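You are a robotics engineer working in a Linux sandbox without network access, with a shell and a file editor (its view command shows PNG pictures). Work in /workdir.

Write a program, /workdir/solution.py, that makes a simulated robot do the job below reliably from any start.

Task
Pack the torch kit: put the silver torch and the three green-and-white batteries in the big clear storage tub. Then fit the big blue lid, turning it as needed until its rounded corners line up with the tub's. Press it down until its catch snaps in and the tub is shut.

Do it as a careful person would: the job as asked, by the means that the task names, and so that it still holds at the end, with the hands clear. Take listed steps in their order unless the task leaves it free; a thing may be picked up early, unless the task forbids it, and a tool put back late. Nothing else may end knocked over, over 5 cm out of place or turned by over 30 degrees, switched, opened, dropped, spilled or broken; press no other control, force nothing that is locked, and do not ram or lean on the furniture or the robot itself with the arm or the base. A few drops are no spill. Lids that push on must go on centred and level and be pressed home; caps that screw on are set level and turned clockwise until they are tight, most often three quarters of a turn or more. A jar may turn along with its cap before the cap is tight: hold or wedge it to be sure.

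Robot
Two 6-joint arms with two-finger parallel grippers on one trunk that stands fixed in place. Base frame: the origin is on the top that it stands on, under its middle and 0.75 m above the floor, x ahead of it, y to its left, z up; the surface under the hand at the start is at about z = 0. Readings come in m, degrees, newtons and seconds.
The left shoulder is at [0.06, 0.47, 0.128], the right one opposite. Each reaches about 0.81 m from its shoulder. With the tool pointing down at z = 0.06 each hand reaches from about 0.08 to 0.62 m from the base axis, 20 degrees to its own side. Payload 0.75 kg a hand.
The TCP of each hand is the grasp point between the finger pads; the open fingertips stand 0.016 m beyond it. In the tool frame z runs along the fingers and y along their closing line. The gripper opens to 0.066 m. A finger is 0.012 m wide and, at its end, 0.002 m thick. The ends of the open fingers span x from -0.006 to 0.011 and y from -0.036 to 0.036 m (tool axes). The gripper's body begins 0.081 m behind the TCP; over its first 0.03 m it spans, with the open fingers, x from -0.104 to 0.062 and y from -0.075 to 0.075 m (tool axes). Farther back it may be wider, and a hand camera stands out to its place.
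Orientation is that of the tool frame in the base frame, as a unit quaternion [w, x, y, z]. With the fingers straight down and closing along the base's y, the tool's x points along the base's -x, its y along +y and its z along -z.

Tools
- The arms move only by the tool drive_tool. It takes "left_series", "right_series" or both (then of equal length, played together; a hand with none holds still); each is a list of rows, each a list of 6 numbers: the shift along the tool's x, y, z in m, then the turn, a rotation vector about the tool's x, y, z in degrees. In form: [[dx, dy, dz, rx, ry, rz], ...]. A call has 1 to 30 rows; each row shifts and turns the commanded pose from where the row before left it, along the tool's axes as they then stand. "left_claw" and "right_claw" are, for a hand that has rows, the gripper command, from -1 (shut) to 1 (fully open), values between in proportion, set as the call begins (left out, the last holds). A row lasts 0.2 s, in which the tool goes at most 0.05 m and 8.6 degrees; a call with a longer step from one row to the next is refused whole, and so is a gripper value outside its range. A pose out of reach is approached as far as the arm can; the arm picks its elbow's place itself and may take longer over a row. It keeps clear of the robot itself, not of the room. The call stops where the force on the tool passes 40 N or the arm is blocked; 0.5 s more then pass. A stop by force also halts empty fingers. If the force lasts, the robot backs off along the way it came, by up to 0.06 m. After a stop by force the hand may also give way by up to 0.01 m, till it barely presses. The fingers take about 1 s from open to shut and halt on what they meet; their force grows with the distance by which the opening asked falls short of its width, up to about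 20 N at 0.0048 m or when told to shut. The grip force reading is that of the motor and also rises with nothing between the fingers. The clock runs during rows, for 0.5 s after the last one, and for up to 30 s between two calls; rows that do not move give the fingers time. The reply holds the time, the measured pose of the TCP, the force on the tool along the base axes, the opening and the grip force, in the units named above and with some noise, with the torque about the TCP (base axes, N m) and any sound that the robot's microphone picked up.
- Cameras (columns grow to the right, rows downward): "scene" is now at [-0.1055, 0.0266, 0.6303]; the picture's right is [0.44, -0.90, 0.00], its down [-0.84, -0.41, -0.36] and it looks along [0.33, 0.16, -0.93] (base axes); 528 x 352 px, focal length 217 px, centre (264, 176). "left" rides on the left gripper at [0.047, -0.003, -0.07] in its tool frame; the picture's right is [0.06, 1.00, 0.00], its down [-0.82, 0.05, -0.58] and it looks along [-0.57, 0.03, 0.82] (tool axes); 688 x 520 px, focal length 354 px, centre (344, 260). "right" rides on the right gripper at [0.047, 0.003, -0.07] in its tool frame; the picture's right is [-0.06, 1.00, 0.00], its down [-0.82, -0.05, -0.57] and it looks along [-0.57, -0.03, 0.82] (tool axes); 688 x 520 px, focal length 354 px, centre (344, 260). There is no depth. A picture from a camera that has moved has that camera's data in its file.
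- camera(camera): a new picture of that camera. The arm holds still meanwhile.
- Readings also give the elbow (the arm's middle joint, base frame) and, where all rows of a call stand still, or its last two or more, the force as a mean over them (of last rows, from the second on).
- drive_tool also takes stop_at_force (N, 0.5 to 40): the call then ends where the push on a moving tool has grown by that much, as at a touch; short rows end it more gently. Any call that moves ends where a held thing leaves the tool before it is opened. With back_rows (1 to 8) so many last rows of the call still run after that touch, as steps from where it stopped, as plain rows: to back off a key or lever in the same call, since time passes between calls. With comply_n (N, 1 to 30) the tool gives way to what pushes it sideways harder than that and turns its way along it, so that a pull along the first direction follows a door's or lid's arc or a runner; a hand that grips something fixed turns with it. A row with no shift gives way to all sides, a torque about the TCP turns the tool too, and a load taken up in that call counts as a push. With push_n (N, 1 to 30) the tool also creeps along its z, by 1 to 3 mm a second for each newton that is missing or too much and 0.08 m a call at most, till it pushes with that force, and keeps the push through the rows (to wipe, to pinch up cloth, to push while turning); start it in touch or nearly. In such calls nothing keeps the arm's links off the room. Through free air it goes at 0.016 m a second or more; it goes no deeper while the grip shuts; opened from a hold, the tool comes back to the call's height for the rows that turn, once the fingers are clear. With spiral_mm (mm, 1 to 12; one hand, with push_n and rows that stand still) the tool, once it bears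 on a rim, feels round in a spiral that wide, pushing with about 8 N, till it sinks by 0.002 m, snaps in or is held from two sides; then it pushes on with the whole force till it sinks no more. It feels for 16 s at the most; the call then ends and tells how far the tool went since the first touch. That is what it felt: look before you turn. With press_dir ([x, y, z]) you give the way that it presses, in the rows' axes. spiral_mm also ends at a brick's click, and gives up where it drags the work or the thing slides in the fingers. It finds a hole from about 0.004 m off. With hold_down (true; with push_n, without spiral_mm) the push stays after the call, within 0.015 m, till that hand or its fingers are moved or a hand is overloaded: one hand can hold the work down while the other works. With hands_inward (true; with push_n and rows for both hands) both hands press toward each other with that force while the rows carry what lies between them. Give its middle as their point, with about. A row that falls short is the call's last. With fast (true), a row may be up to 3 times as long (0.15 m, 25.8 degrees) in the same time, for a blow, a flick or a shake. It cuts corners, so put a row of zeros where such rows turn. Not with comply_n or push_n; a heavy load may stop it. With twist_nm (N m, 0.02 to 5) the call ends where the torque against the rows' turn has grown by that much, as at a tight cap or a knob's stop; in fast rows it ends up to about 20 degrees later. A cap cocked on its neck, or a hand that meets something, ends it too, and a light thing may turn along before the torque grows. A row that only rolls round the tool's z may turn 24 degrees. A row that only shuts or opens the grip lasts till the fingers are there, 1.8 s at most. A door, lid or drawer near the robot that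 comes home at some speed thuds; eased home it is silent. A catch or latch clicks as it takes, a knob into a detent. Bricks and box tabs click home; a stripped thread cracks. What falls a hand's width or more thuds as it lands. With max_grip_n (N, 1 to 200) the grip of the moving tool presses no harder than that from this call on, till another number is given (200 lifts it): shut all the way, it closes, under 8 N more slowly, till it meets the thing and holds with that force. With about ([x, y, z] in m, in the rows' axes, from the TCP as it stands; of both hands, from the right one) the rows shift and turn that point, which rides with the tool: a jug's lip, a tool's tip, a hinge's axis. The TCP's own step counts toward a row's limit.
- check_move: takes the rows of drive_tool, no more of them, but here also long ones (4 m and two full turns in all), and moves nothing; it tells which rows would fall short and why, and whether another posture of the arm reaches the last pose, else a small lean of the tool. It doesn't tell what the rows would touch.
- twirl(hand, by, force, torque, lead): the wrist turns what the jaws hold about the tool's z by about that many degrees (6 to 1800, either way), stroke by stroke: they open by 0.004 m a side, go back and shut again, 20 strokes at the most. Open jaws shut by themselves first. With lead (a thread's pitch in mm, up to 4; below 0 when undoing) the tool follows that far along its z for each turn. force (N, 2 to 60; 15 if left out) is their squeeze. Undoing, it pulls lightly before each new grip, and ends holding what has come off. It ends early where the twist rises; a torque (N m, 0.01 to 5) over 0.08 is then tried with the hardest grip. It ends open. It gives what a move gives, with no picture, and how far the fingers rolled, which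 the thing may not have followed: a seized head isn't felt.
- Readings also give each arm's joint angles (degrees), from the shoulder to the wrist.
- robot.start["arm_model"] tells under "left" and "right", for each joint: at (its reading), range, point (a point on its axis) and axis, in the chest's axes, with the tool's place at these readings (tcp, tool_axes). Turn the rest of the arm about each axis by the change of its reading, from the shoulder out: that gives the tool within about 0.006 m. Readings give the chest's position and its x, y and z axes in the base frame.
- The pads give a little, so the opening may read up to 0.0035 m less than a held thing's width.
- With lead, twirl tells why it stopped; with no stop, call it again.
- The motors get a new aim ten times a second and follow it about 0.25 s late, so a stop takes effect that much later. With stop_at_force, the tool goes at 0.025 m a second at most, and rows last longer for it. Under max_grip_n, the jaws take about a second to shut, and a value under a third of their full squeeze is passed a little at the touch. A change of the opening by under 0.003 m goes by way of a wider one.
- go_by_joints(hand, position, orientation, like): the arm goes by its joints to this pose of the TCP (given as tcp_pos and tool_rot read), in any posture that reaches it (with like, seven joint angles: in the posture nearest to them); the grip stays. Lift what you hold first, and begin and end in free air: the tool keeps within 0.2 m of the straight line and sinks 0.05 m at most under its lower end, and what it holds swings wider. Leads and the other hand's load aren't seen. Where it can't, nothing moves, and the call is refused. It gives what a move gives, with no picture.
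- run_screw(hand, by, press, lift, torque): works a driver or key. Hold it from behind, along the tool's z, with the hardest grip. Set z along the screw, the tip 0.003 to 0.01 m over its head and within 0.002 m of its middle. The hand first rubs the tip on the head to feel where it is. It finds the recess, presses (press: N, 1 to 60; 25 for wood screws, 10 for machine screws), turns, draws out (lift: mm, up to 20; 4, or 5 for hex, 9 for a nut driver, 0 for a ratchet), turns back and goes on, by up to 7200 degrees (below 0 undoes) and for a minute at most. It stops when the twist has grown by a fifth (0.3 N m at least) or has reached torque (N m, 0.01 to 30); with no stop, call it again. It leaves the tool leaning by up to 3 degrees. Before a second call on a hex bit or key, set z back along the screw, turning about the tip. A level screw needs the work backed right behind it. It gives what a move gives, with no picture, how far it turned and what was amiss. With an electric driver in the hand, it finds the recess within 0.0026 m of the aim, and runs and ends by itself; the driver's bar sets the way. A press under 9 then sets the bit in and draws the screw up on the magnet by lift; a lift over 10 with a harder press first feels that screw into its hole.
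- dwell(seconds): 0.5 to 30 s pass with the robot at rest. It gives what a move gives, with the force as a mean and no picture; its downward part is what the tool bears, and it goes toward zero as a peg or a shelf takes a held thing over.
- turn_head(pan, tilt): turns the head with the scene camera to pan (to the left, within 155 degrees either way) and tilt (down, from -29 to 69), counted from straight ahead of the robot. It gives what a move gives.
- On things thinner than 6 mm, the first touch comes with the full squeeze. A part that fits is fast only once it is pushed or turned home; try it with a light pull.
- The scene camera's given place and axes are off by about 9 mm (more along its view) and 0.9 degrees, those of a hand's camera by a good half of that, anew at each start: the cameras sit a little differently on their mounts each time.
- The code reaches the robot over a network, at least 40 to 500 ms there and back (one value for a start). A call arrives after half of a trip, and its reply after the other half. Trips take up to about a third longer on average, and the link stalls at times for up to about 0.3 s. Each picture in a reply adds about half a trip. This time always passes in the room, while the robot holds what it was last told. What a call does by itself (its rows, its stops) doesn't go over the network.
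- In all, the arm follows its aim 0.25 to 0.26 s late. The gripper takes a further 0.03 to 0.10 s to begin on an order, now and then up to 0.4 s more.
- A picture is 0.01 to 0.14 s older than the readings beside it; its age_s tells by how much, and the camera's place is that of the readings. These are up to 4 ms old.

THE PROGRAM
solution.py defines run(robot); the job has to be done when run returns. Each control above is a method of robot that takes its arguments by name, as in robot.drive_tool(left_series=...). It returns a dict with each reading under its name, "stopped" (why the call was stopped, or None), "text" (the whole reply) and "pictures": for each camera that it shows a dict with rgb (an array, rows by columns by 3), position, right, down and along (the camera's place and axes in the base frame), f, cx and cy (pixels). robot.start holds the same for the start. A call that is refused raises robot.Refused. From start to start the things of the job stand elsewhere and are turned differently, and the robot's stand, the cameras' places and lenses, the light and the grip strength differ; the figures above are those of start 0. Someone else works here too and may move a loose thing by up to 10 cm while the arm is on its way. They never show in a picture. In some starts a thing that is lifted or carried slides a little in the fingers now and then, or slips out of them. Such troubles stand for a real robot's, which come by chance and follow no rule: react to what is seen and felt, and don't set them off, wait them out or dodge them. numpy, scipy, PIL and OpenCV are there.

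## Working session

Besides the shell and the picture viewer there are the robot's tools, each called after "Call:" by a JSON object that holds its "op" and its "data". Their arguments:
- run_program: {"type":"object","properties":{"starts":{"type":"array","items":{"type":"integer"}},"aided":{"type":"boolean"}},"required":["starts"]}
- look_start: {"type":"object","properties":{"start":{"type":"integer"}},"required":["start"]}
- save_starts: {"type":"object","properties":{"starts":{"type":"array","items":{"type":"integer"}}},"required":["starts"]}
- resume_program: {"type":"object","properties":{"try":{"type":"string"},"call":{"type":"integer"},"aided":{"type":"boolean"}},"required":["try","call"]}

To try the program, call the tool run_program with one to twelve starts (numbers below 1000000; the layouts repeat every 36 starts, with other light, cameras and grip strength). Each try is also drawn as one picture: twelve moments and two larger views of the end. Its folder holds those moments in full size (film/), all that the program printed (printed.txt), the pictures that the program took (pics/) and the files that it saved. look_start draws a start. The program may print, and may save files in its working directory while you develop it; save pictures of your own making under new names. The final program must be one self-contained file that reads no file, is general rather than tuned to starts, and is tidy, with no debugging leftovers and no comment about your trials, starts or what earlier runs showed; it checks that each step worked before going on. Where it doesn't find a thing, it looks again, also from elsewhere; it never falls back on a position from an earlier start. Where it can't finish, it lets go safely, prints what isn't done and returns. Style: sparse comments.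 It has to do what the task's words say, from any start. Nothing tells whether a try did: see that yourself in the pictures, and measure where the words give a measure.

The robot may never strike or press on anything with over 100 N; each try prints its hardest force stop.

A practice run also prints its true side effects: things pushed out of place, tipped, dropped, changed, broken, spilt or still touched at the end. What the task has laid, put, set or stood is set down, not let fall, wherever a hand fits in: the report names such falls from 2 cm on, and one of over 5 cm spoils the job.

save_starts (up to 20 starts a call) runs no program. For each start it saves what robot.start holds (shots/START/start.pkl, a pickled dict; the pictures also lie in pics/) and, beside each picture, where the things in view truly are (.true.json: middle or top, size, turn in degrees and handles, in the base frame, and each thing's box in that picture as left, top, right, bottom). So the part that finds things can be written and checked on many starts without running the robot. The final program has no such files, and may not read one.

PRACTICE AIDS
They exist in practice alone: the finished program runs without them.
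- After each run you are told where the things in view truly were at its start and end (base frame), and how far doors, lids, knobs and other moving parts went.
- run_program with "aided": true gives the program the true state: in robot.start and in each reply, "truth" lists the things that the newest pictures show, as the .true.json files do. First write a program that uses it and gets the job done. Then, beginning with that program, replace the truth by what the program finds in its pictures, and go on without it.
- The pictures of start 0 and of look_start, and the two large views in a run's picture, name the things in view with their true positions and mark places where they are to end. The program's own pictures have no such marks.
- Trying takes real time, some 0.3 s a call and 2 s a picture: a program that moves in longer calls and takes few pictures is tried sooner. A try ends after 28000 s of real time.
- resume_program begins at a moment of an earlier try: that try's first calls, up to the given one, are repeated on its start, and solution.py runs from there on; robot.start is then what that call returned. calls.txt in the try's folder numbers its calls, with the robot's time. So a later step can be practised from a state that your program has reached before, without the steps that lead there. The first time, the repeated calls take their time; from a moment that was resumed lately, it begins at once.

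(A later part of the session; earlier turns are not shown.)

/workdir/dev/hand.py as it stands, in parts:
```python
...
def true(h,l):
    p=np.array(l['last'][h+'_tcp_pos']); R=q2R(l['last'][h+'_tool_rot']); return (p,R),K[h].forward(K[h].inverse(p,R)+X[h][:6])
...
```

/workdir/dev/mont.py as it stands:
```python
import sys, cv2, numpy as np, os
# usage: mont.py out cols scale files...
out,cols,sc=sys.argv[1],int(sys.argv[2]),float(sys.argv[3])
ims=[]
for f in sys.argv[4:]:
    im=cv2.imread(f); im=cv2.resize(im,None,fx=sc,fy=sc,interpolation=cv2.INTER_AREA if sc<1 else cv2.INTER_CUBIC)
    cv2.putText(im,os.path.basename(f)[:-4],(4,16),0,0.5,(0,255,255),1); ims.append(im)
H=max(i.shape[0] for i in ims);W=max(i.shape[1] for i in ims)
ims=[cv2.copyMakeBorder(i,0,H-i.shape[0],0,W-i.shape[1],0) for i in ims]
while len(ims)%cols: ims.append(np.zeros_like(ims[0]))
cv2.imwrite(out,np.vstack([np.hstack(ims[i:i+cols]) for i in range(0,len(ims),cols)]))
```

View /workdir/start0/pics/000_scene.png

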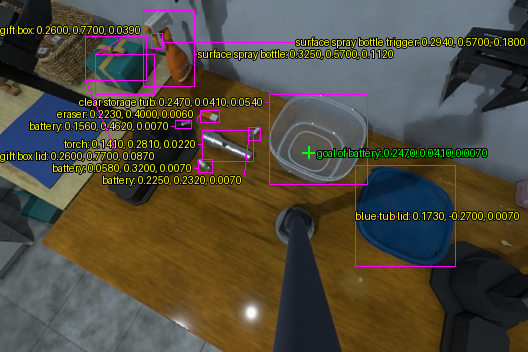

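```bash
cd /workdir; ls runs/015_start6 runs/015_start6/film runs/014_start2; cat dev/e9.py; cat dev/t_cal.py; cat dev/t_scene.py
```

```text
runs/014_start2:
calls.pkl
calls.txt
film
film.png
log.pkl
printed.txt
solution.py

runs/015_start6:
calls.pkl
calls.txt
film
film.png
log.pkl
pics
printed.txt
solution.py

runs/015_start6/film:
00_0s.png
01_15s.png
02_44s.png
03_67s.png
04_92s.png
05_119s.png
06_154s.png
07_190s.png
08_233s.png
09_277s.png
10_327s.png
11_344s.png
def run(robot):
    x=X(robot)
    h='right'
    def tr(tag=''):
        r=x.last
        t=[t for t in r['truth'] if t['name']=='blue tub lid'][0]
        u=[t for t in r['truth'] if t['name']=='clear storage tub'][0]
        mp,mR=x.pose(h)
        if tag: print('  ',tag,'d',np.round((np.array(t['centre'])-u['centre'])[:2]*1e3),'z',t['centre'][2],'dyaw',t['yaw']-u['yaw'],'tilt',t['tilt'],t['foot_top_z'],'tub',u['centre'][:2],'tcpz',mp[2],'w',x.last[h+'_width'],'Fz',r[h+'_ft_force'][2])
        return t,u
    x.mute=True
    def goto(OFF,z,g=1.0):
        t,u=tr()
        dy=(u['yaw']+OFF[2]-t['yaw']+45)%90-45
        Rz=Rot.from_euler('z',dy*0.8,degrees=True).as_matrix()
        c=np.array(t['centre']); p,R=x.cmd[h]
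        x.move(h,c+g*(np.array([u['centre'][0]+OFF[0]*1e-3,u['centre'][1]+OFF[1]*1e-3,z])-c)+Rz@(p-c),Rz@R,step=0.004,hold=4)
    for OFF in [(5,0,0),(-5,0,0),(3,0,0),(-3,0,0),(0,5,0),(0,-5,0),(0,3,0),(0,-3,0),(0,0,6),(0,0,-4),(0,0,0)]:
        print('OFF',OFF)
        for z in (0.135,0.128,0.124,0.122): goto(OFF,z)
        tr('above')
        for i in range(7):
            x.rel(h,[0,0,-0.003],step=0.003); t,u=tr()
            if t['centre'][2]<0.1105 or x.last[h+'_ft_force'][2]>10: break
        tr('down')
        x.rel(h,[0,0,0.04],step=0.005)
        if x.last[h+'_width']<0.005: break
    x.save()
import pickle,sys,time
exec(open('src/a_geom.py').read()+open('src/b_vision.py').read())
np.set_printoptions(precision=2, suppress=True, linewidth=200)
S=pickle.load(open('shots/6/start.pkl','rb')); L=pickle.load(open('runs/015_start6/log.pkl','rb'))
K={h:Linkage(S['arm_model'][h],np.array(S['chest position'])) for h in ('left','right')}
E={h:Eye(h,S,K.get(h)) for h in ('left','right','scene')}
V=[l for l in L if l['tag']=='view']; V=V[:16]+V[28:]
pic=Picture(E['scene'],S['pictures']['scene']); tub=search(pic,TUB,[0.05,-0.5],[0.4,0.5])[0]
sights=[(pic,sight_tub(pic,tub))]; tub=calibrate(sights,tub)
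for l in V:
    t0=time.time(); pic=Picture(E[l['cam']],l['reply']['pictures'][l['cam']]); s=sight_tub(pic,tub)
    if s is None: print('none'); continue
    pre=(s.p-tub.p)*1e3; t1=time.time()
    sights.append((pic,s)); tub=calibrate(sights,tub); e=pic.eye.error
    print(l['cam'],int(s.score),pre.round(),(tub.p*1e3)[:2].round(1),np.degrees(e[:6]),e[6:9]*1e3,'%.1f %.1f'%(t1-t0,time.time()-t1))
print(np.array([np.r_[(s.p-tub.p)*1e3,np.degrees(rotvec(s.r@tub.r.T))] for _,s in sights]))
pics=[p for p,_ in sights]
for nm,ps in (('scene',pics[:1]),('left',pics[1:17]),('right-tubviews',pics[17:]),('right-lidviews',[Picture(E['right'],l['reply']['pictures']['right']) for l in [l for l in L if l['tag']=='view'][16:28]])):
  base=LID_RINGS
  for sc in (0.97,0.98,0.99,1,1.01,1.02,1.03):
    LID_RINGS=tuple((a*sc,z) for a,z in base)
    lid=fit(Thing(LID,np.array([0.291,-0.368,0]),np.eye(3)),ps,0.02,0.05,(12,8,5,3,2,2))
    print(nm,sc,lid.score,lid.p*1e3,np.degrees(rotvec(lid.r)))
  LID_RINGS=base
import pickle,sys,time
exec(open('src/a_geom.py').read()+open('src/b_vision.py').read())
sys.path.insert(0,'dev'); from lay import things,STARTS
np.set_printoptions(precision=2, suppress=True, linewidth=200)
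TUB=replace(TUB,least_score=0.05)
for s in STARTS+[36,37,73,84,109,1009]:
    S=pickle.load(open(f'shots/{s}/start.pkl','rb')); T=things(s); t0=time.time()
    eye=Eye('scene',S); pic=Picture(eye,S['pictures']['scene']); out='%4d'%s
    c=search(pic,TUB,[0.05,-0.5],[0.4,0.5]); tub=sight_tub(pic,c[0])
    tt=[t for t in T if 'storage' in t['name']][0]
    out+=' tub %.2f/%.2f'%(c[0].score,c[1].score if len(c)>1 else 0)
    if tub is None: print(out,'NO FIT',fit(c[0],[pic],.02,.07).score); continue
    out+=' n%d'%tub.score
    tub=calibrate([(pic,tub)],c[0]); off=tub.p[:2]-tt['centre'][:2]; out+=' e%s'%(off*1e3).round()
    for kind,name,co in ((LID,'blue tub lid',1),(TORCH,'torch',2),(BATTERY,'battery',2)):
        tr=[t for t in T if t['name']==name and (name!='battery' or t['centre'][1]>0)]
        c=search(pic,replace(kind,least_score=0.1),[-0.1,-0.7],[0.42,0.7],co)
        d=[min([norm(f.p[:2]-off-t['centre'][:2]) for t in tr]+[9]) for f in c]
        out+=' | %s '%name[:3]+' '.join('%.2f(%d)'%(f.score,e*1e3) for f,e in list(zip(c,d))[:len(tr)] if e<0.03)+' F%.2f'%max([f.score for f,e in zip(c,d) if e>0.06]+[0])
    print(out,'%.1fs'%(time.time()-t0))
```

View /workdir/runs/014_start2/film.png

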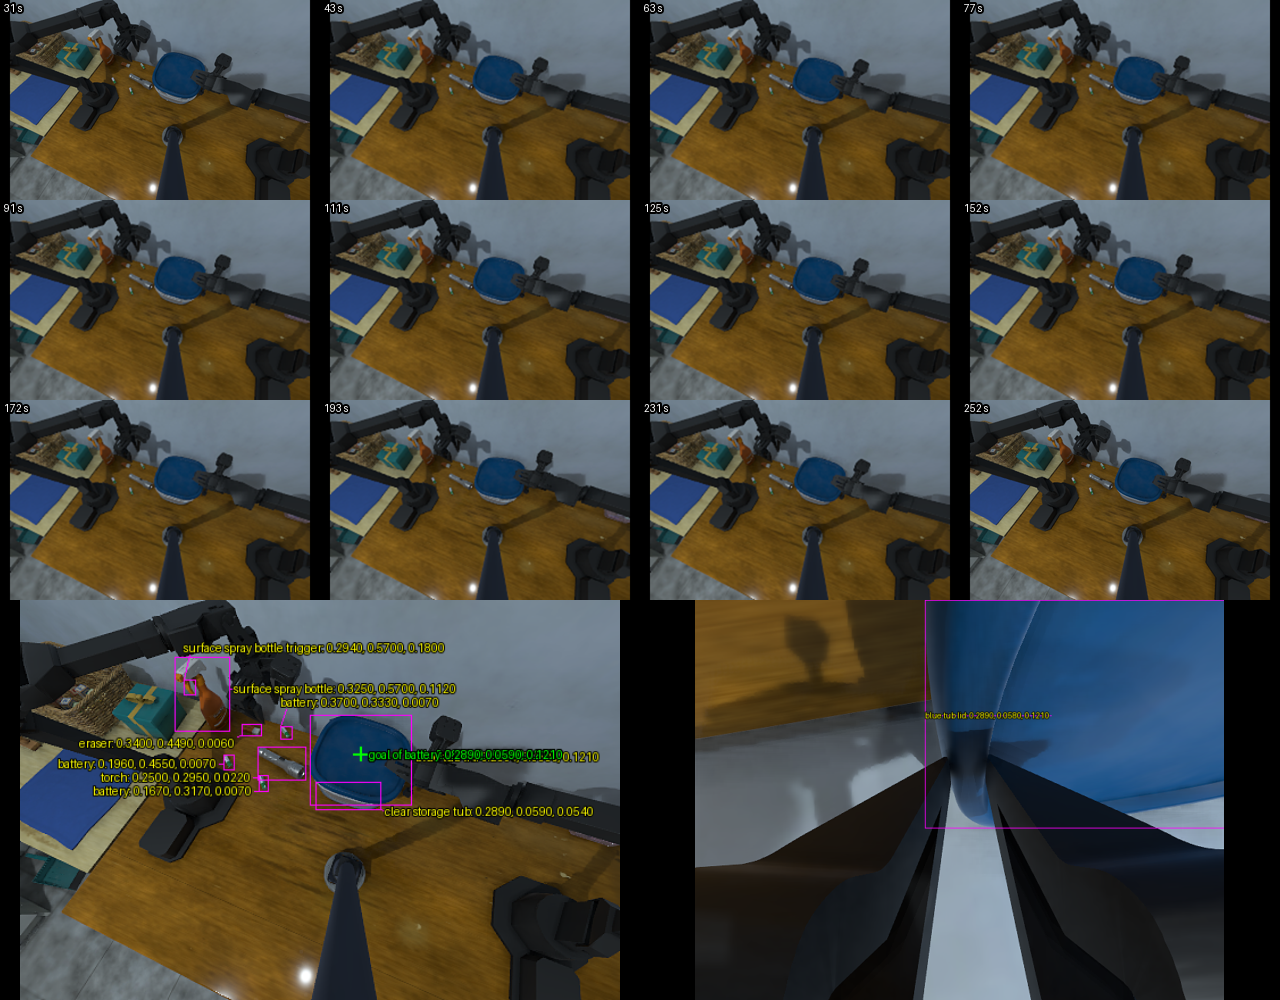

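```bash
cd /workdir; cat dev/e10.py; cat dev/e8.py; sed -n 1,60p runs/015_start6/printed.txt | cut -c1-220; python -c "
import pickle
S=pickle.load(open('shots/0/start.pkl','rb'))
print(S.keys()); print(S['text']); print(S['arm_model']['left'])
"
```

```text
def look(eye,target,spin=0):
    # tool pose whose camera at eye looks at target; spin: picture roll
    d=np.array(target,float)-eye; d/=norm(d)
    yaw=np.arctan2(d[1],d[0]) if norm(d[:2])>0.05 else 0
    off=np.arccos(-d[2])
    R=attitude(yaw,0,rad(35)-off)
    R=matrix(d*rad(spin))@R
    return np.array(eye)-R@[0.047,0,-0.07],R
def run(robot):
    x=X(robot); x.mute=True
    T={t['name']:t for t in robot.start['truth']}
    tub=np.array(T['clear storage tub']['centre']); lid=np.array(T['blue tub lid']['centre'])
    K={h:Linkage(robot.start['arm_model'][h],np.array(robot.start['chest position'])) for h in ('left','right')}
    rng=np.random.default_rng(SEED)
    box=np.array([[a,b,c] for a in (-0.11,0.062) for b in (-0.08,0.08) for c in (-0.08,-0.2)]+[[0,-.04,.016],[0,.04,.016]])
    def safe(h,q):
        p,R=K[h].forward(q); P=p[:,None]+np.einsum('nij,kj->nki',R,box); el,wr,_=K[h].joints(q)
        return K[h].within(q).all() and P[...,0].max()<0.405 and P[...,2].min()>0.14 and norm(P[...,:2]).min()>0.09 and P[...,1].max()<0.46 and norm((P-K[h].shoulder)[...,:2]).min()>0.13 and wr[:,0].max()<0.37
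    def go(h,p,R):
        q0=K[h].inverse(*x.cmd[h]); q1=K[h].inverse(p,R)
        n=int(np.ceil(np.abs(q1-q0).sum()/rad(5)))+1
        qs=q0+np.linspace(0,1,n+1)[1:,None]*(q1-q0)
        if not safe(h,qs[min(3,n-1):]): return False
        rows=[];cur=x.cmd[h]
        for pp,RR in zip(*K[h].forward(qs)):
            rows+=x.rows(h,pp,RR,step=0.045,frm=cur); cur=(pp,RR)
        if any('every row' not in robot.check_move(**{h+'_series':x.rows(h,p,R,n=1)})['text'] for _ in (0,)): return False
        while rows:
            r=robot.drive_tool(**{h+'_series':rows[:30]}); rows=rows[30:]; x.last=r
            if r['stopped']: print(r['stopped']); x.save(); raise SystemExit
        x.calls.append(dict(h=h,p=p,R=R,frm=x.cmd[h],kw={},r={k:v for k,v in r.items() if k not in ('pictures','text')}))
        x.cmd[h]=(p,R); return True
    def views(h,tg,n):
        k=0
        for tries in range(5000):
            az=rng.uniform(-np.pi,np.pi); off=rad(rng.uniform(0,58)); dist=rng.uniform(0.27,0.42)
            eye=tg+dist*(heading(az)*np.sin(off)+UP*np.cos(off))
            p,R=look(eye,tg,rng.uniform(-60,60) if off>rad(25) else rng.uniform(-180,180))
            R2=R@turn('y',rad(-4)); p=eye-R2@[0.047,0,-0.07]
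            if go(h,p,R2):
                x.cam(h,'view'); k+=1
                if k>=n: break
    x.move('right',[0.27,-0.42,0.3],ori(0))
    x.cam('scene')
    views('left',tub,16)
    x.move('left',[0.2,0.33,0.28],ori(-60))
    views('right',lid,12); views('right',tub,4)
    x.move('right',[0.25,-0.3,0.26],ori(0))
    # small random moves: friction data
    for h,p in (('right',[0.25,-0.15,0.2]),('left',[0.2,0.25,0.2])):
        x.move(h,p,ori(0,-20 if h=='right' else 0,-9))
        q=K[h].inverse(*x.cmd[h])
        for i in range(25):
            pp,RR=K[h].forward(q+rad(rng.uniform(-1.6,1.6,6)))
            x.move(h,pp,RR)
            if i%8==7: x.move(h,pp,RR,hold=20)
    if HAND:
        x.move('left',[0.2,0.22,0.27],ori(-90,-50))
        for y in (0,90,45):
            x.move('right',[0.2,-0.1,0.2],ori(y)); x.cam('left','hand'); x.cam('scene','hand')
        x.move('right',[0.3,-0.25,0.2],ori(0,-60),right_claw=-0.9)
        x.rel('right',[0.08,0,0],step=0.01); x.mute=False
        x.rel('right',[0.06,0,0],step=0.002,stop_at_force=12); print(x.pose('right')); x.cam('scene','wall'); x.cam('right','wall')
        x.rel('right',[-0.1,0,0],step=0.01)
    x.save()
SEED=int(time.time())%1000
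HAND=True
def run(robot):
    x=X(robot)
    h='right'
    def tr(tag=''):
        r=x.last
        t=[t for t in r['truth'] if t['name']=='blue tub lid'][0]
        u=[t for t in r['truth'] if t['name']=='clear storage tub'][0]
        mp,mR=x.pose(h)
        if tag: print('  ',tag,'d',np.round((np.array(t['centre'])-u['centre'])[:2]*1e3),'z',t['centre'][2],'dyaw',t['yaw']-u['yaw'],'tilt',t['tilt'],t['foot_top_z'],'tub',u['centre'][:2],u['tilt'],'tcpz',mp[2],'w',x.last[h+'_width'],'F',r[h+'_ft_force'])
        return t,u
    x.mute=True
    for z in (0.135,0.128,0.124):
        t,u=tr()
        dy=(u['yaw']+OFF[2]-t['yaw']+45)%90-45
        Rz=Rot.from_euler('z',dy,degrees=True).as_matrix()
        c=np.array(t['centre']); p,R=x.cmd[h]
        x.move(h,np.array([u['centre'][0]+OFF[0],u['centre'][1]+OFF[1],z])+Rz@(p-c),Rz@R,step=0.005,hold=3)
    tr('above')
    for i in range(6):
        x.rel(h,[0,0,-0.003],step=0.002); t,u=tr('down')
        if x.pose(h)[0][2]<0.1255: break
    x.rel(h,[0,0,0.004],hold=5,right_claw=-0.1); tr('open')
    x.rel(h,[0,0,0.06],step=0.01)
    t,u=tr('released'); x.cam('left'); x.cam('scene')
    x.move(h,[t['centre'][0],t['centre'][1]-0.01,0.19],ori(0,0,-22),right_claw=-0.9)
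    x.rel(h,[0,0,-0.035],step=0.005); tr('over')
    for i in range(14):
        r=x.rel(h,[0,0,-0.005],step=0.002)
        tr('press')
        if r['stopped'] or r[h+'_ft_force'][2]>28: break
    x.rel(h,[0,0,0.08])
    tr('end')
    x.save()
right t 340.1 cmd [ 0.44 -0.25  0.2 ] err mm [-27.   -2.8   1. ] rot [ 0.7  0.4 -0.4] F [-2.9, 0.7, 1.8] w 0.0028 g 0.0 : the force on the tool changed by as mu
(array([ 0.413 , -0.2528,  0.201 ]), array([[-0.5061,  0.0064,  0.8624],
       [ 0.0144,  0.9999,  0.001 ],
       [-0.8623,  0.0129, -0.5062]]))
right t 343.6 cmd [ 0.313 -0.25   0.2  ] err mm [1.8 0.3 0.9] rot [ 0.2  0.1 -0. ] F [6.0, 9.4, -0.3] w 0.0028 g 0.1 
dict_keys(['stopped', 'text', 'time_s', 'left_tcp_pos', 'left_tool_rot', 'left_ft_force', 'left_ft_torque', 'left_width', 'left_gripper_force', 'left_joint angles', 'left_elbow', 'right_tcp_pos', 'right_tool_rot', 'right_ft_force', 'right_ft_torque', 'right_width', 'right_gripper_force', 'right_joint angles', 'right_elbow', 'chest position', 'chest axes', 'head pan, tilt', 'pictures', 'arm_model'])
time_s: 0.0
left_tcp_pos: [0.3002, 0.4695, 0.326]
left_tool_rot: [-0.004, 0.001, 1.0, 0.001]
left_ft_force: [0.2, -0.1, 0.3]
left_ft_torque: [0.01, 0.0, 0.02]
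left_width: 0.0661
left_gripper_force: 0.0
left_joint angles: [0.2, -19.3, 0.0, 90.9, -0.1, 108.8, 0.1]
left_elbow: [0.0163, 0.4687, 0.4293]
right_tcp_pos: [0.3024, -0.1839, 0.2953]
right_tool_rot: [-0.003, 0.0, 1.0, -0.004]
right_ft_force: [0.2, 0.3, 1.4]
right_ft_torque: [0.0, 0.02, -0.01]
right_width: 0.0658
right_gripper_force: 0.0
right_joint angles: [49.7, 5.1, 0.0, 70.8, 0.0, 104.7, 49.6]
right_elbow: [0.1135, -0.4022, 0.4218]
chest position: [-0.0001, -0.0, 0.1281]
chest axes: [[1.0, -0.0002, 0.0], [0.0002, 1.0, 0.0], [0.0, 0.0, 1.0]]
head pan, tilt: [26.0, 68.8]
{'at': [0.16, -19.3, 0.0, 90.9, -0.08, 108.85, 0.05], 'range': [[-175.0, 175.0], [-104.0, 70.0], [0.0, 0.0], [2.0, 178.0], [-175.0, 175.0], [-105.0, 126.0], [-175.0, 175.0]], 'point': [[0.06, 0.47, -0.048], [0.06, 0.47, 0.0], [0.06, 0.47, 0.0], [0.017, 0.4701, 0.3029], [0.2068, 0.4696, 0.366], [0.3017, 0.4693, 0.3976], [0.3009, 0.4695, 0.2928]], 'axis': [[0.0, 0.0, -1.0], [0.0029, 1.0, 0.0], [0.0, 0.0, 0.0], [0.0029, 1.0, 0.0], [-0.9488, 0.0027, -0.3158], [0.0024, 1.0, 0.0014], [0.0077, -0.0014, 1.0]], 'slides': [False, False, False, False, False, False, False], 'tcp': [0.3002, 0.4696, 0.1979], 'tool_axes': [[-1.0, 0.0007, 0.0069], [0.0007, 1.0, 0.0014], [-0.0069, 0.0014, -1.0]]}
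```

```bash
cd /workdir; cat dev/e11.py; cat dev/selfc.py | head -40; python - <<'E'
import json,glob
seen=set()
for s in (0,2,5,8,17):
  for f in glob.glob(f'shots/{s}/pics/*.true.json'):
    for t in json.load(open(f))['things']:
        k=t['name']
        if k not in seen or 'spray' in k and s in(5,8) and 'scene' in f:
            seen.add(k); print(s,{a:b for a,b in t.items() if a not in('box',)})
E
```

```text
def run(robot):
    import re
    x=X(robot); x.mute=True; h='left'
    K=Linkage(robot.start['arm_model'][h],np.array(robot.start['chest position']))
    rng=np.random.default_rng(1); data=[]
    x.move(h,[0.2,0.3,0.2],ori(-50))
    def ask(qs,tag,op):
        rows=[];cur=x.cmd[h]
        for pp,RR in zip(*K.forward(qs)):
            rows+=x.rows(h,pp,RR,n=1,frm=cur); cur=(pp,RR)
        try: t=robot.check_move(left_series=rows)['text']
        except robot.Refused as e: t='REFUSED '+str(e)
        data.append((tag,op,qs,t))
    for op in (0.066,0.03):
        x.move(h,x.cmd[h][0],hold=6,left_claw=op/0.033-1)
        q0=K.inverse(*x.cmd[h]); n=0
        while n<260:
            az=rad(rng.uniform(-140,45)); z=rng.uniform(0.008,0.024) if n%4 else rng.uniform(0.02,0.25)
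            spin=[0,0,0,0,np.pi,np.pi/2,-np.pi/2,rng.uniform(-3,3)][rng.integers(8)]
            R=attitude(az+rad(rng.uniform(-60,60)),rad(rng.uniform(-10,10)),rad(rng.uniform(0,55)))@turn('z',spin)
            P=K.shoulder*[1,1,0]+np.linspace(0.19,0.075,24)[:,None]*heading(az)+z*UP
            qs=K.inverse(P,np.broadcast_to(R,(24,3,3)))
            if not K.within(qs[:4]).all() or abs(np.diff(qs,axis=0)).max()>0.5: continue
            ask(np.vstack([q0+np.linspace(0,1,6)[1:-1,None]*(qs[0]-q0),qs]),'base',op); n+=1
    n=0
    while n<300:
        q=rng.uniform(K.low,K.high); q[0]=rad(rng.uniform(-130,40)); q[3]=rad(rng.uniform(-120,120))
        p,R=K.forward(q)
        if p[2]<0.02 or p[2]>0.55 or R[2,2]>0.2: continue
        ask(q0+np.linspace(0,1,29)[1:,None]*(q-q0),'free',op); n+=1
    pickle.dump(data,open('self.pkl','wb'))
    for d in data[:6]+data[-6:]: print(d[3][:400])
    print(np.degrees(K.low),np.degrees(K.high))
import pickle,re,collections
exec(open('src/a_geom.py').read())
np.set_printoptions(precision=3, suppress=True, linewidth=200)
S=pickle.load(open('shots/6/start.pkl','rb')); D=pickle.load(open('runs/016_start6/self.pkl','rb'))
K=Linkage(S['arm_model']['left'],np.array(S['chest position']))
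rec=[]
for tag,op,qs,t in D:
    m=re.search(r'\(row (\d+): (.*?); short by ([\d.]+) m',t)
    rec.append((tag,op,qs,int(m[1])-1 if m else None,m[2] if m else t[:20],float(m[3]) if m else 0))
if __name__=='__main__':
  print(collections.Counter((r[0],r[4]) for r in rec))
  print('free failures')
  for r in rec:
    if r[0]=='free' and r[3] is not None:
        q=r[2][r[3]]; p,R=K.forward(q); print(r[4][:22],np.degrees(q).round(),p,'r %.3f'%norm((p-K.shoulder)[:2]),R[:,2],r[5])
0 {'name': 'torch', 'centre': [0.141, 0.281, 0.022], 'size': [0.167, 0.044, 0.044], 'yaw': 89.0, 'tilt': 0, 'foot_top_z': [0.0, 0.044], 'handles': [[0.141, 0.258, 0.018]]}
0 {'name': 'clear storage tub', 'centre': [0.247, 0.041, 0.054], 'size': [0.241, 0.241, 0.108], 'yaw': -93.0, 'tilt': 0, 'foot_top_z': [0.0, 0.109]}
0 {'name': 'battery', 'centre': [0.058, 0.32, 0.007], 'size': [0.05, 0.014, 0.014], 'yaw': -109.0, 'tilt': 0, 'foot_top_z': [0.0, 0.014]}
0 {'name': 'surface spray bottle trigger', 'centre': [0.294, 0.57, 0.18], 'handles': [[0.288, 0.57, 0.175]], 'moves': 'turns', 'axis': [0.0, -1.0, 0.0], 'pivot': [0.299, 0.57, 0.203], 'now': -0.0, 'shut_open': [0.0, 20.0]}
0 {'name': 'surface spray bottle', 'centre': [0.325, 0.57, 0.112], 'size': [0.099, 0.052, 0.225], 'yaw': 0.0, 'tilt': 0, 'foot_top_z': [0.0, 0.225]}
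0 {'name': 'blue tub lid', 'centre': [0.173, -0.27, 0.007], 'size': [0.257, 0.257, 0.014], 'yaw': -90.0, 'tilt': 0, 'foot_top_z': [0.0, 0.014]}
0 {'name': 'eraser', 'centre': [0.223, 0.4, 0.006], 'size': [0.062, 0.022, 0.012], 'yaw': -90.0, 'tilt': 0, 'foot_top_z': [0.0, 0.012]}
0 {'name': 'gift box lid', 'centre': [0.26, 0.77, 0.087], 'size': [0.139, 0.139, 0.052], 'yaw': -84.0, 'tilt': 0, 'foot_top_z': [0.061, 0.113]}
0 {'name': 'gift box', 'centre': [0.26, 0.77, 0.039], 'size': [0.131, 0.131, 0.097], 'yaw': -84.0, 'tilt': 0, 'foot_top_z': [-0.01, 0.087]}
2 {'name': 'pink battery box lid', 'centre': [0.37, -0.609, 0.028], 'handles': [[0.331, -0.609, 0.021]], 'moves': 'turns', 'axis': [0.0, 1.0, 0.0], 'pivot': [0.409, -0.609, 0.021], 'now': -0.0, 'shut_open': [0.0, 110.0]}
2 {'name': 'pink battery box', 'centre': [0.37, -0.609, 0.011], 'size': [0.109, 0.076, 0.021], 'yaw': -90.0, 'tilt': 0, 'foot_top_z': [0.0, 0.021]}
5 {'name': 'surface spray bottle trigger', 'centre': [0.244, 0.57, 0.18], 'handles': [[0.238, 0.57, 0.175]], 'moves': 'turns', 'axis': [0.0, -1.0, 0.0], 'pivot': [0.249, 0.57, 0.203], 'now': -0.0, 'shut_open': [0.0, 20.0]}
5 {'name': 'surface spray bottle', 'centre': [0.275, 0.57, 0.112], 'size': [0.099, 0.052, 0.225], 'yaw': 0.0, 'tilt': 0, 'foot_top_z': [0.0, 0.225]}
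8 {'name': 'surface spray bottle trigger', 'centre': [0.242, 0.518, 0.18], 'handles': [[0.235, 0.518, 0.175]], 'moves': 'turns', 'axis': [0.03, -1.0, 0.0], 'pivot': [0.246, 0.518, 0.203], 'now': -0.0, 'shut_open': [0.0, 20.0]}
8 {'name': 'surface spray bottle', 'centre': [0.272, 0.519, 0.112], 'size': [0.099, 0.052, 0.225], 'yaw': 2.0, 'tilt': 0, 'foot_top_z': [0.0, 0.225]}
```

```bash
cd /workdir; python dev/selfc.py | cut -c1-170 | head -70
```

```text
Counter({('base', "the arm would meet the robot's body"): 457, ('free', 'every row is in reac'): 238, ('base', 'every row is in reac'): 63, ('free', "the arm would meet t
free failures
the arm would meet the [-107.   28.   56.   76.   38.   86.] [-0.    -0.139  0.419] r 0.612 [ 0.337 -0.94  -0.059] 0.005
the arm would meet the [-120.  -12.  145.   22.   54.   -6.] [0.045 0.321 0.031] r 0.150 [ 0.307 -0.071 -0.949] 0.008
the arm would meet the [-90.   6. 126.  -8. 100.  42.] [0.033 0.373 0.109] r 0.101 [-0.147  0.781 -0.606] 0.01
the arm can't take tha [-11. -70. 142. -85. 108.  42.] [-0.031  0.295  0.291] r 0.198 [-0.439 -0.882 -0.173] 0.006
the arm can't take tha [-112.  -69.  139.  -36.   32. -122.] [-0.066  0.32   0.316] r 0.196 [-0.637 -0.762 -0.118] 0.004
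the arm can't take tha [-92. -48.  97.  57.  60.  96.] [0.199 0.326 0.524] r 0.200 [ 0.697 -0.716 -0.034] 0.006
the arm can't take tha [-84. -43.  88.  -2. 101.  14.] [0.067 0.352 0.4  ] r 0.118 [ 0.03  -0.563 -0.826] 0.006
the arm would meet the [-100.   17.   94.   51.   55.   29.] [0.107 0.018 0.174] r 0.455 [ 0.569 -0.449 -0.689] 0.023
the arm would meet the [-91.  34.  60. -35.  67.  60.] [-0.056 -0.068  0.209] r 0.550 [-0.528 -0.341 -0.778] 0.03
the arm can't take tha [-94. -65. 133. -92. 113.  13.] [-0.118  0.558  0.347] r 0.199 [-0.894  0.431 -0.124] 0.01
the arm would meet the [-79. -22. 137. -17. 103. 106.] [0.012 0.421 0.136] r 0.068 [-0.392  0.531 -0.751] 0.011
the arm would meet the [-92.   4.  78. -80.  54. -84.] [-0.114  0.037  0.464] r 0.467 [-0.818 -0.573 -0.058] 0.013
the arm can't take tha [  9. -41.  84.   2. 109.  72.] [0.156 0.492 0.401] r 0.098 [ 0.46   0.108 -0.881] 0.006
the arm would meet the [-84.  24.  80. -40.  67.  65.] [-0.01   0.006  0.179] r 0.470 [-0.564 -0.259 -0.784] 0.015
the arm would meet the [ -59.  -52.  146.  -31.   70. -141.] [0.036 0.322 0.13 ] r 0.150 [-0.27  -0.499 -0.824] 0.006
the arm would meet the [-103.   35.   70.   28.  100.  -60.] [0.067 0.076 0.143] r 0.394 [ 0.542  0.292 -0.788] 0.015
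the arm would meet the [-103.   40.   61.   25.   56.  -97.] [ 0.005 -0.102  0.134] r 0.575 [ 0.257 -0.462 -0.849] 0.029
the arm would meet the [-102.  -19.  146.  -54.   81. -125.] [-0.117  0.409  0.128] r 0.187 [-0.737  0.389 -0.553] 0.01
the arm would meet the [-53.  21. 136. -25.  71.   4.] [0.053 0.349 0.012] r 0.121 [-0.722  0.289 -0.629] 0.016
the arm would meet the [-50. -23. 145.  46. 104.  51.] [0.183 0.541 0.164] r 0.142 [ 0.179  0.882 -0.436] 0.005
the arm would meet the [-99. -41. 146.  48.  97.  53.] [0.201 0.417 0.161] r 0.150 [ 0.773  0.17  -0.61 ] 0.003
the arm would meet the [-84.  36.  65. -58.  73. -41.] [-0.046 -0.056  0.208] r 0.537 [-0.783 -0.273 -0.559] 0.012
the arm can't take tha [ -5. -55. 109.  54. 102. -66.] [0.1   0.624 0.363] r 0.159 [ 0.244  0.766 -0.595] 0.026
the arm would meet the [-37. -44. 157.  57.  73. -53.] [0.216 0.553 0.111] r 0.177 [ 0.531  0.604 -0.595] 0.007
the arm can't take tha [ -0. -60. 121.  97. 113.  12.] [-0.02   0.653  0.407] r 0.199 [-0.395  0.915 -0.088] 0.013
the arm would meet the [ -25.  -79.  160.   -4.   30. -149.] [0.223 0.388 0.162] r 0.182 [ 0.835 -0.421 -0.355] 0.004
the arm would meet the [-13.   3. 128.  18.  92.  23.] [0.182 0.505 0.097] r 0.126 [-0.569  0.45  -0.688] 0.009
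the arm can't take tha [-80. -47.  97. -18.  91.  -8.] [0.023 0.336 0.381] r 0.139 [-0.189 -0.651 -0.735] 0.006
the arm would meet the [-13.   2. 133.  13.  78. -33.] [0.18  0.486 0.057] r 0.121 [-0.48   0.334 -0.811] 0.012
joint 5 at its end (1  [-91. -46.  90.  45.  93.  91.] [0.2   0.386 0.452] r 0.164 [ 0.702 -0.478 -0.528] 0.016
the arm would meet the [-59. -31. 152.  28.  29. 132.] [0.204 0.318 0.071] r 0.210 [ 0.464 -0.332 -0.821] 0.005
the arm would meet the [-44.  10. 128.  17.  89.  48.] [0.186 0.433 0.078] r 0.131 [-0.297  0.692 -0.657] 0.009
the arm would meet the [ -89.   35.   73.  -24.   95. -112.] [-0.017  0.078  0.122] r 0.399 [-0.415  0.342 -0.843] 0.007
the arm would meet the [ 11. -16. 156. -57.  28.  67.] [0.258 0.429 0.028] r 0.203 [ 0.451 -0.309 -0.837] 0.011
joint 5 at its end (1  [-54. -52. 106.  73.  89. -76.] [0.236 0.554 0.448] r 0.195 [ 0.88   0.417 -0.226] 0.009
the arm can't take tha [  21.  -61.  124.   27.  106. -103.] [0.054 0.562 0.238] r 0.092 [-0.025  0.46  -0.887] 0.008
the arm would meet the [-66.  31.  65.  10.  37.  14.] [ 0.327 -0.068  0.219] r 0.600 [ 0.396 -0.611 -0.686] 0.006
the arm would meet the [-68.  20. 136. -37.  86.   2.] [-0.018  0.343  0.064] r 0.149 [-0.812  0.427 -0.397] 0.012
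the arm can't take tha [-84. -52. 108. -21. 106. -10.] [-0.003  0.401  0.308] r 0.094 [-0.317 -0.325 -0.891] 0.004
the arm would meet the [-100.   44.   63.   71.   60.  -33.] [ 0.116 -0.129  0.182] r 0.602 [ 0.73  -0.542 -0.417] 0.025
the arm would meet the [  1. -54. 148. -42. 103.  64.] [0.057 0.339 0.146] r 0.131 [-0.276 -0.658 -0.7  ] 0.005
the arm would meet the [ 23. -66. 148.  12.  75.  69.] [0.134 0.545 0.118] r 0.105 [ 0.293  0.34  -0.894] 0.005
the arm would meet the [-14. -12. 144. -34.  71.   6.] [0.132 0.343 0.067] r 0.146 [-0.414 -0.439 -0.798] 0.006
the arm can't take tha [-80. -43.  89.  -9.  89. -43.] [0.053 0.322 0.419] r 0.149 [-0.042 -0.711 -0.702] 0.004
the arm can't take tha [ -2. -63. 127.  -3.  49.  77.] [0.242 0.456 0.316] r 0.182 [ 0.913 -0.072 -0.402] 0.004
the arm would meet the [-83. -12. 148.  66.  80. 130.] [0.252 0.378 0.131] r 0.213 [ 0.872  0.271 -0.407] 0.003
joint 1 at its end (1  [-99. -51. 101. -82. 114. 100.] [-0.11   0.55   0.441] r 0.188 [-0.859  0.366 -0.358] 0.023
the arm would meet the [-76.  41.  39.  42.  61.  25.] [ 0.322 -0.1    0.302] r 0.627 [ 0.714 -0.437 -0.547] 0.016
the arm would meet the [-80.   5. 131. -17.  82. -26.] [0.023 0.346 0.065] r 0.129 [-0.382  0.538 -0.752] 0.016
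the arm can't take tha [ -6. -52. 106.  -2.  59.  59.] [0.244 0.447 0.413] r 0.185 [ 0.913 -0.113 -0.391] 0.005
the arm can't take tha [-59. -37.  74.  30. 100.   9.] [0.202 0.427 0.484] r 0.149 [ 0.724 -0.239 -0.647] 0.015
the arm would meet the [-65.  28.  52. -25.  39.   2.] [ 0.273 -0.105  0.363] r 0.613 [ 0.131 -0.892 -0.432] 0.015
the arm would meet the [-95.  27.  68.  32.  42. 105.] [ 0.078 -0.11   0.249] r 0.580 [ 0.287 -0.72  -0.632] 0.022
the arm would meet the [ -66.   41.   47.  -71.  118. -149.] [0.072 0.027 0.311] r 0.443 [-0.949  0.075 -0.306] 0.004
the arm would meet the [-39.   4. 132.  19.  84.  -7.] [0.188 0.451 0.072] r 0.129 [-0.251  0.631 -0.734] 0.012
the arm would meet the [-96. -65. 132.  17. 108. 102.] [0.114 0.453 0.181] r 0.056 [ 0.269 -0.086 -0.959] 0.008
the arm would meet the [-101.   15.  138.   45.   88.    3.] [0.18  0.354 0.086] r 0.167 [ 0.813  0.466 -0.349] 0.001
the arm can't take tha [  22.  -58.  116.  -60.   61. -118.] [0.233 0.376 0.429] r 0.196 [ 0.879 -0.463 -0.109] 0.009
the arm would meet the [-47.  -9. 134.   8.  95. -78.] [0.128 0.438 0.106] r 0.076 [-0.332  0.554 -0.764] 0.01
the arm would meet the [-77.  26. 135.  57.  90.  93.] [0.253 0.381 0.084] r 0.212 [ 0.699  0.691 -0.186] 0.004
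the arm can't take tha [ -8. -52. 103.  80.  93. -36.] [0.094 0.663 0.469] r 0.196 [ 0.207  0.963 -0.174] 0.029
the arm can't take tha [-82. -55. 107.  14.  81.  30.] [0.125 0.348 0.359] r 0.139 [ 0.335 -0.678 -0.655] 0.011
```

```bash
cd /workdir; python dev/mont.py dev/m.png 3 1 shots/2/pics/*scene.png shots/5/pics/*scene.png shots/8/pics/*scene.png shots/17/pics/*scene.png shots/34/pics/*scene.png shots/7/pics/*scene.png runs/015_start6/pics/*scene*.png; ls runs/015_start6/pics | head -80 | tr '\n' ' '
```

```text
000_left.json 000_left.png 000_right.json 000_right.png 000_scene.json 000_scene.png 002_scene.json 002_scene.png 005_left.json 005_left.png 012_left.json 012_left.png 018_left.json 018_left.png 022_left.json 022_left.png 025_left.json 025_left.png 032_left.json 032_left.png 036_left.json 036_left.png 041_left.json 041_left.png 045_left.json 045_left.png 050_left.json 050_left.png 056_left.json 056_left.png 061_left.json 061_left.png 066_left.json 066_left.png 071_left.json 071_left.png 075_left.json 075_left.png 078_left.json 078_left.png 083_right.json 083_right.png 088_right.json 088_right.png 091_right.json 091_right.png 095_right.json 095_right.png 098_right.json 098_right.png 102_right.json 102_right.png 105_right.json 105_right.png 109_right.json 109_right.png 112_right.json 112_right.png 117_right.json 117_right.png 120_right.json 120_right.png 124_right.json 124_right.png 128_right.json 128_right.png 132_right.json 132_right.png 136_right.json 136_right.png 141_right.json 141_right.png 208_left.json 208_left.png 209_scene.json 209_scene.png 211_left.json 211_left.png 212_scene.json 212_scene.png 
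```

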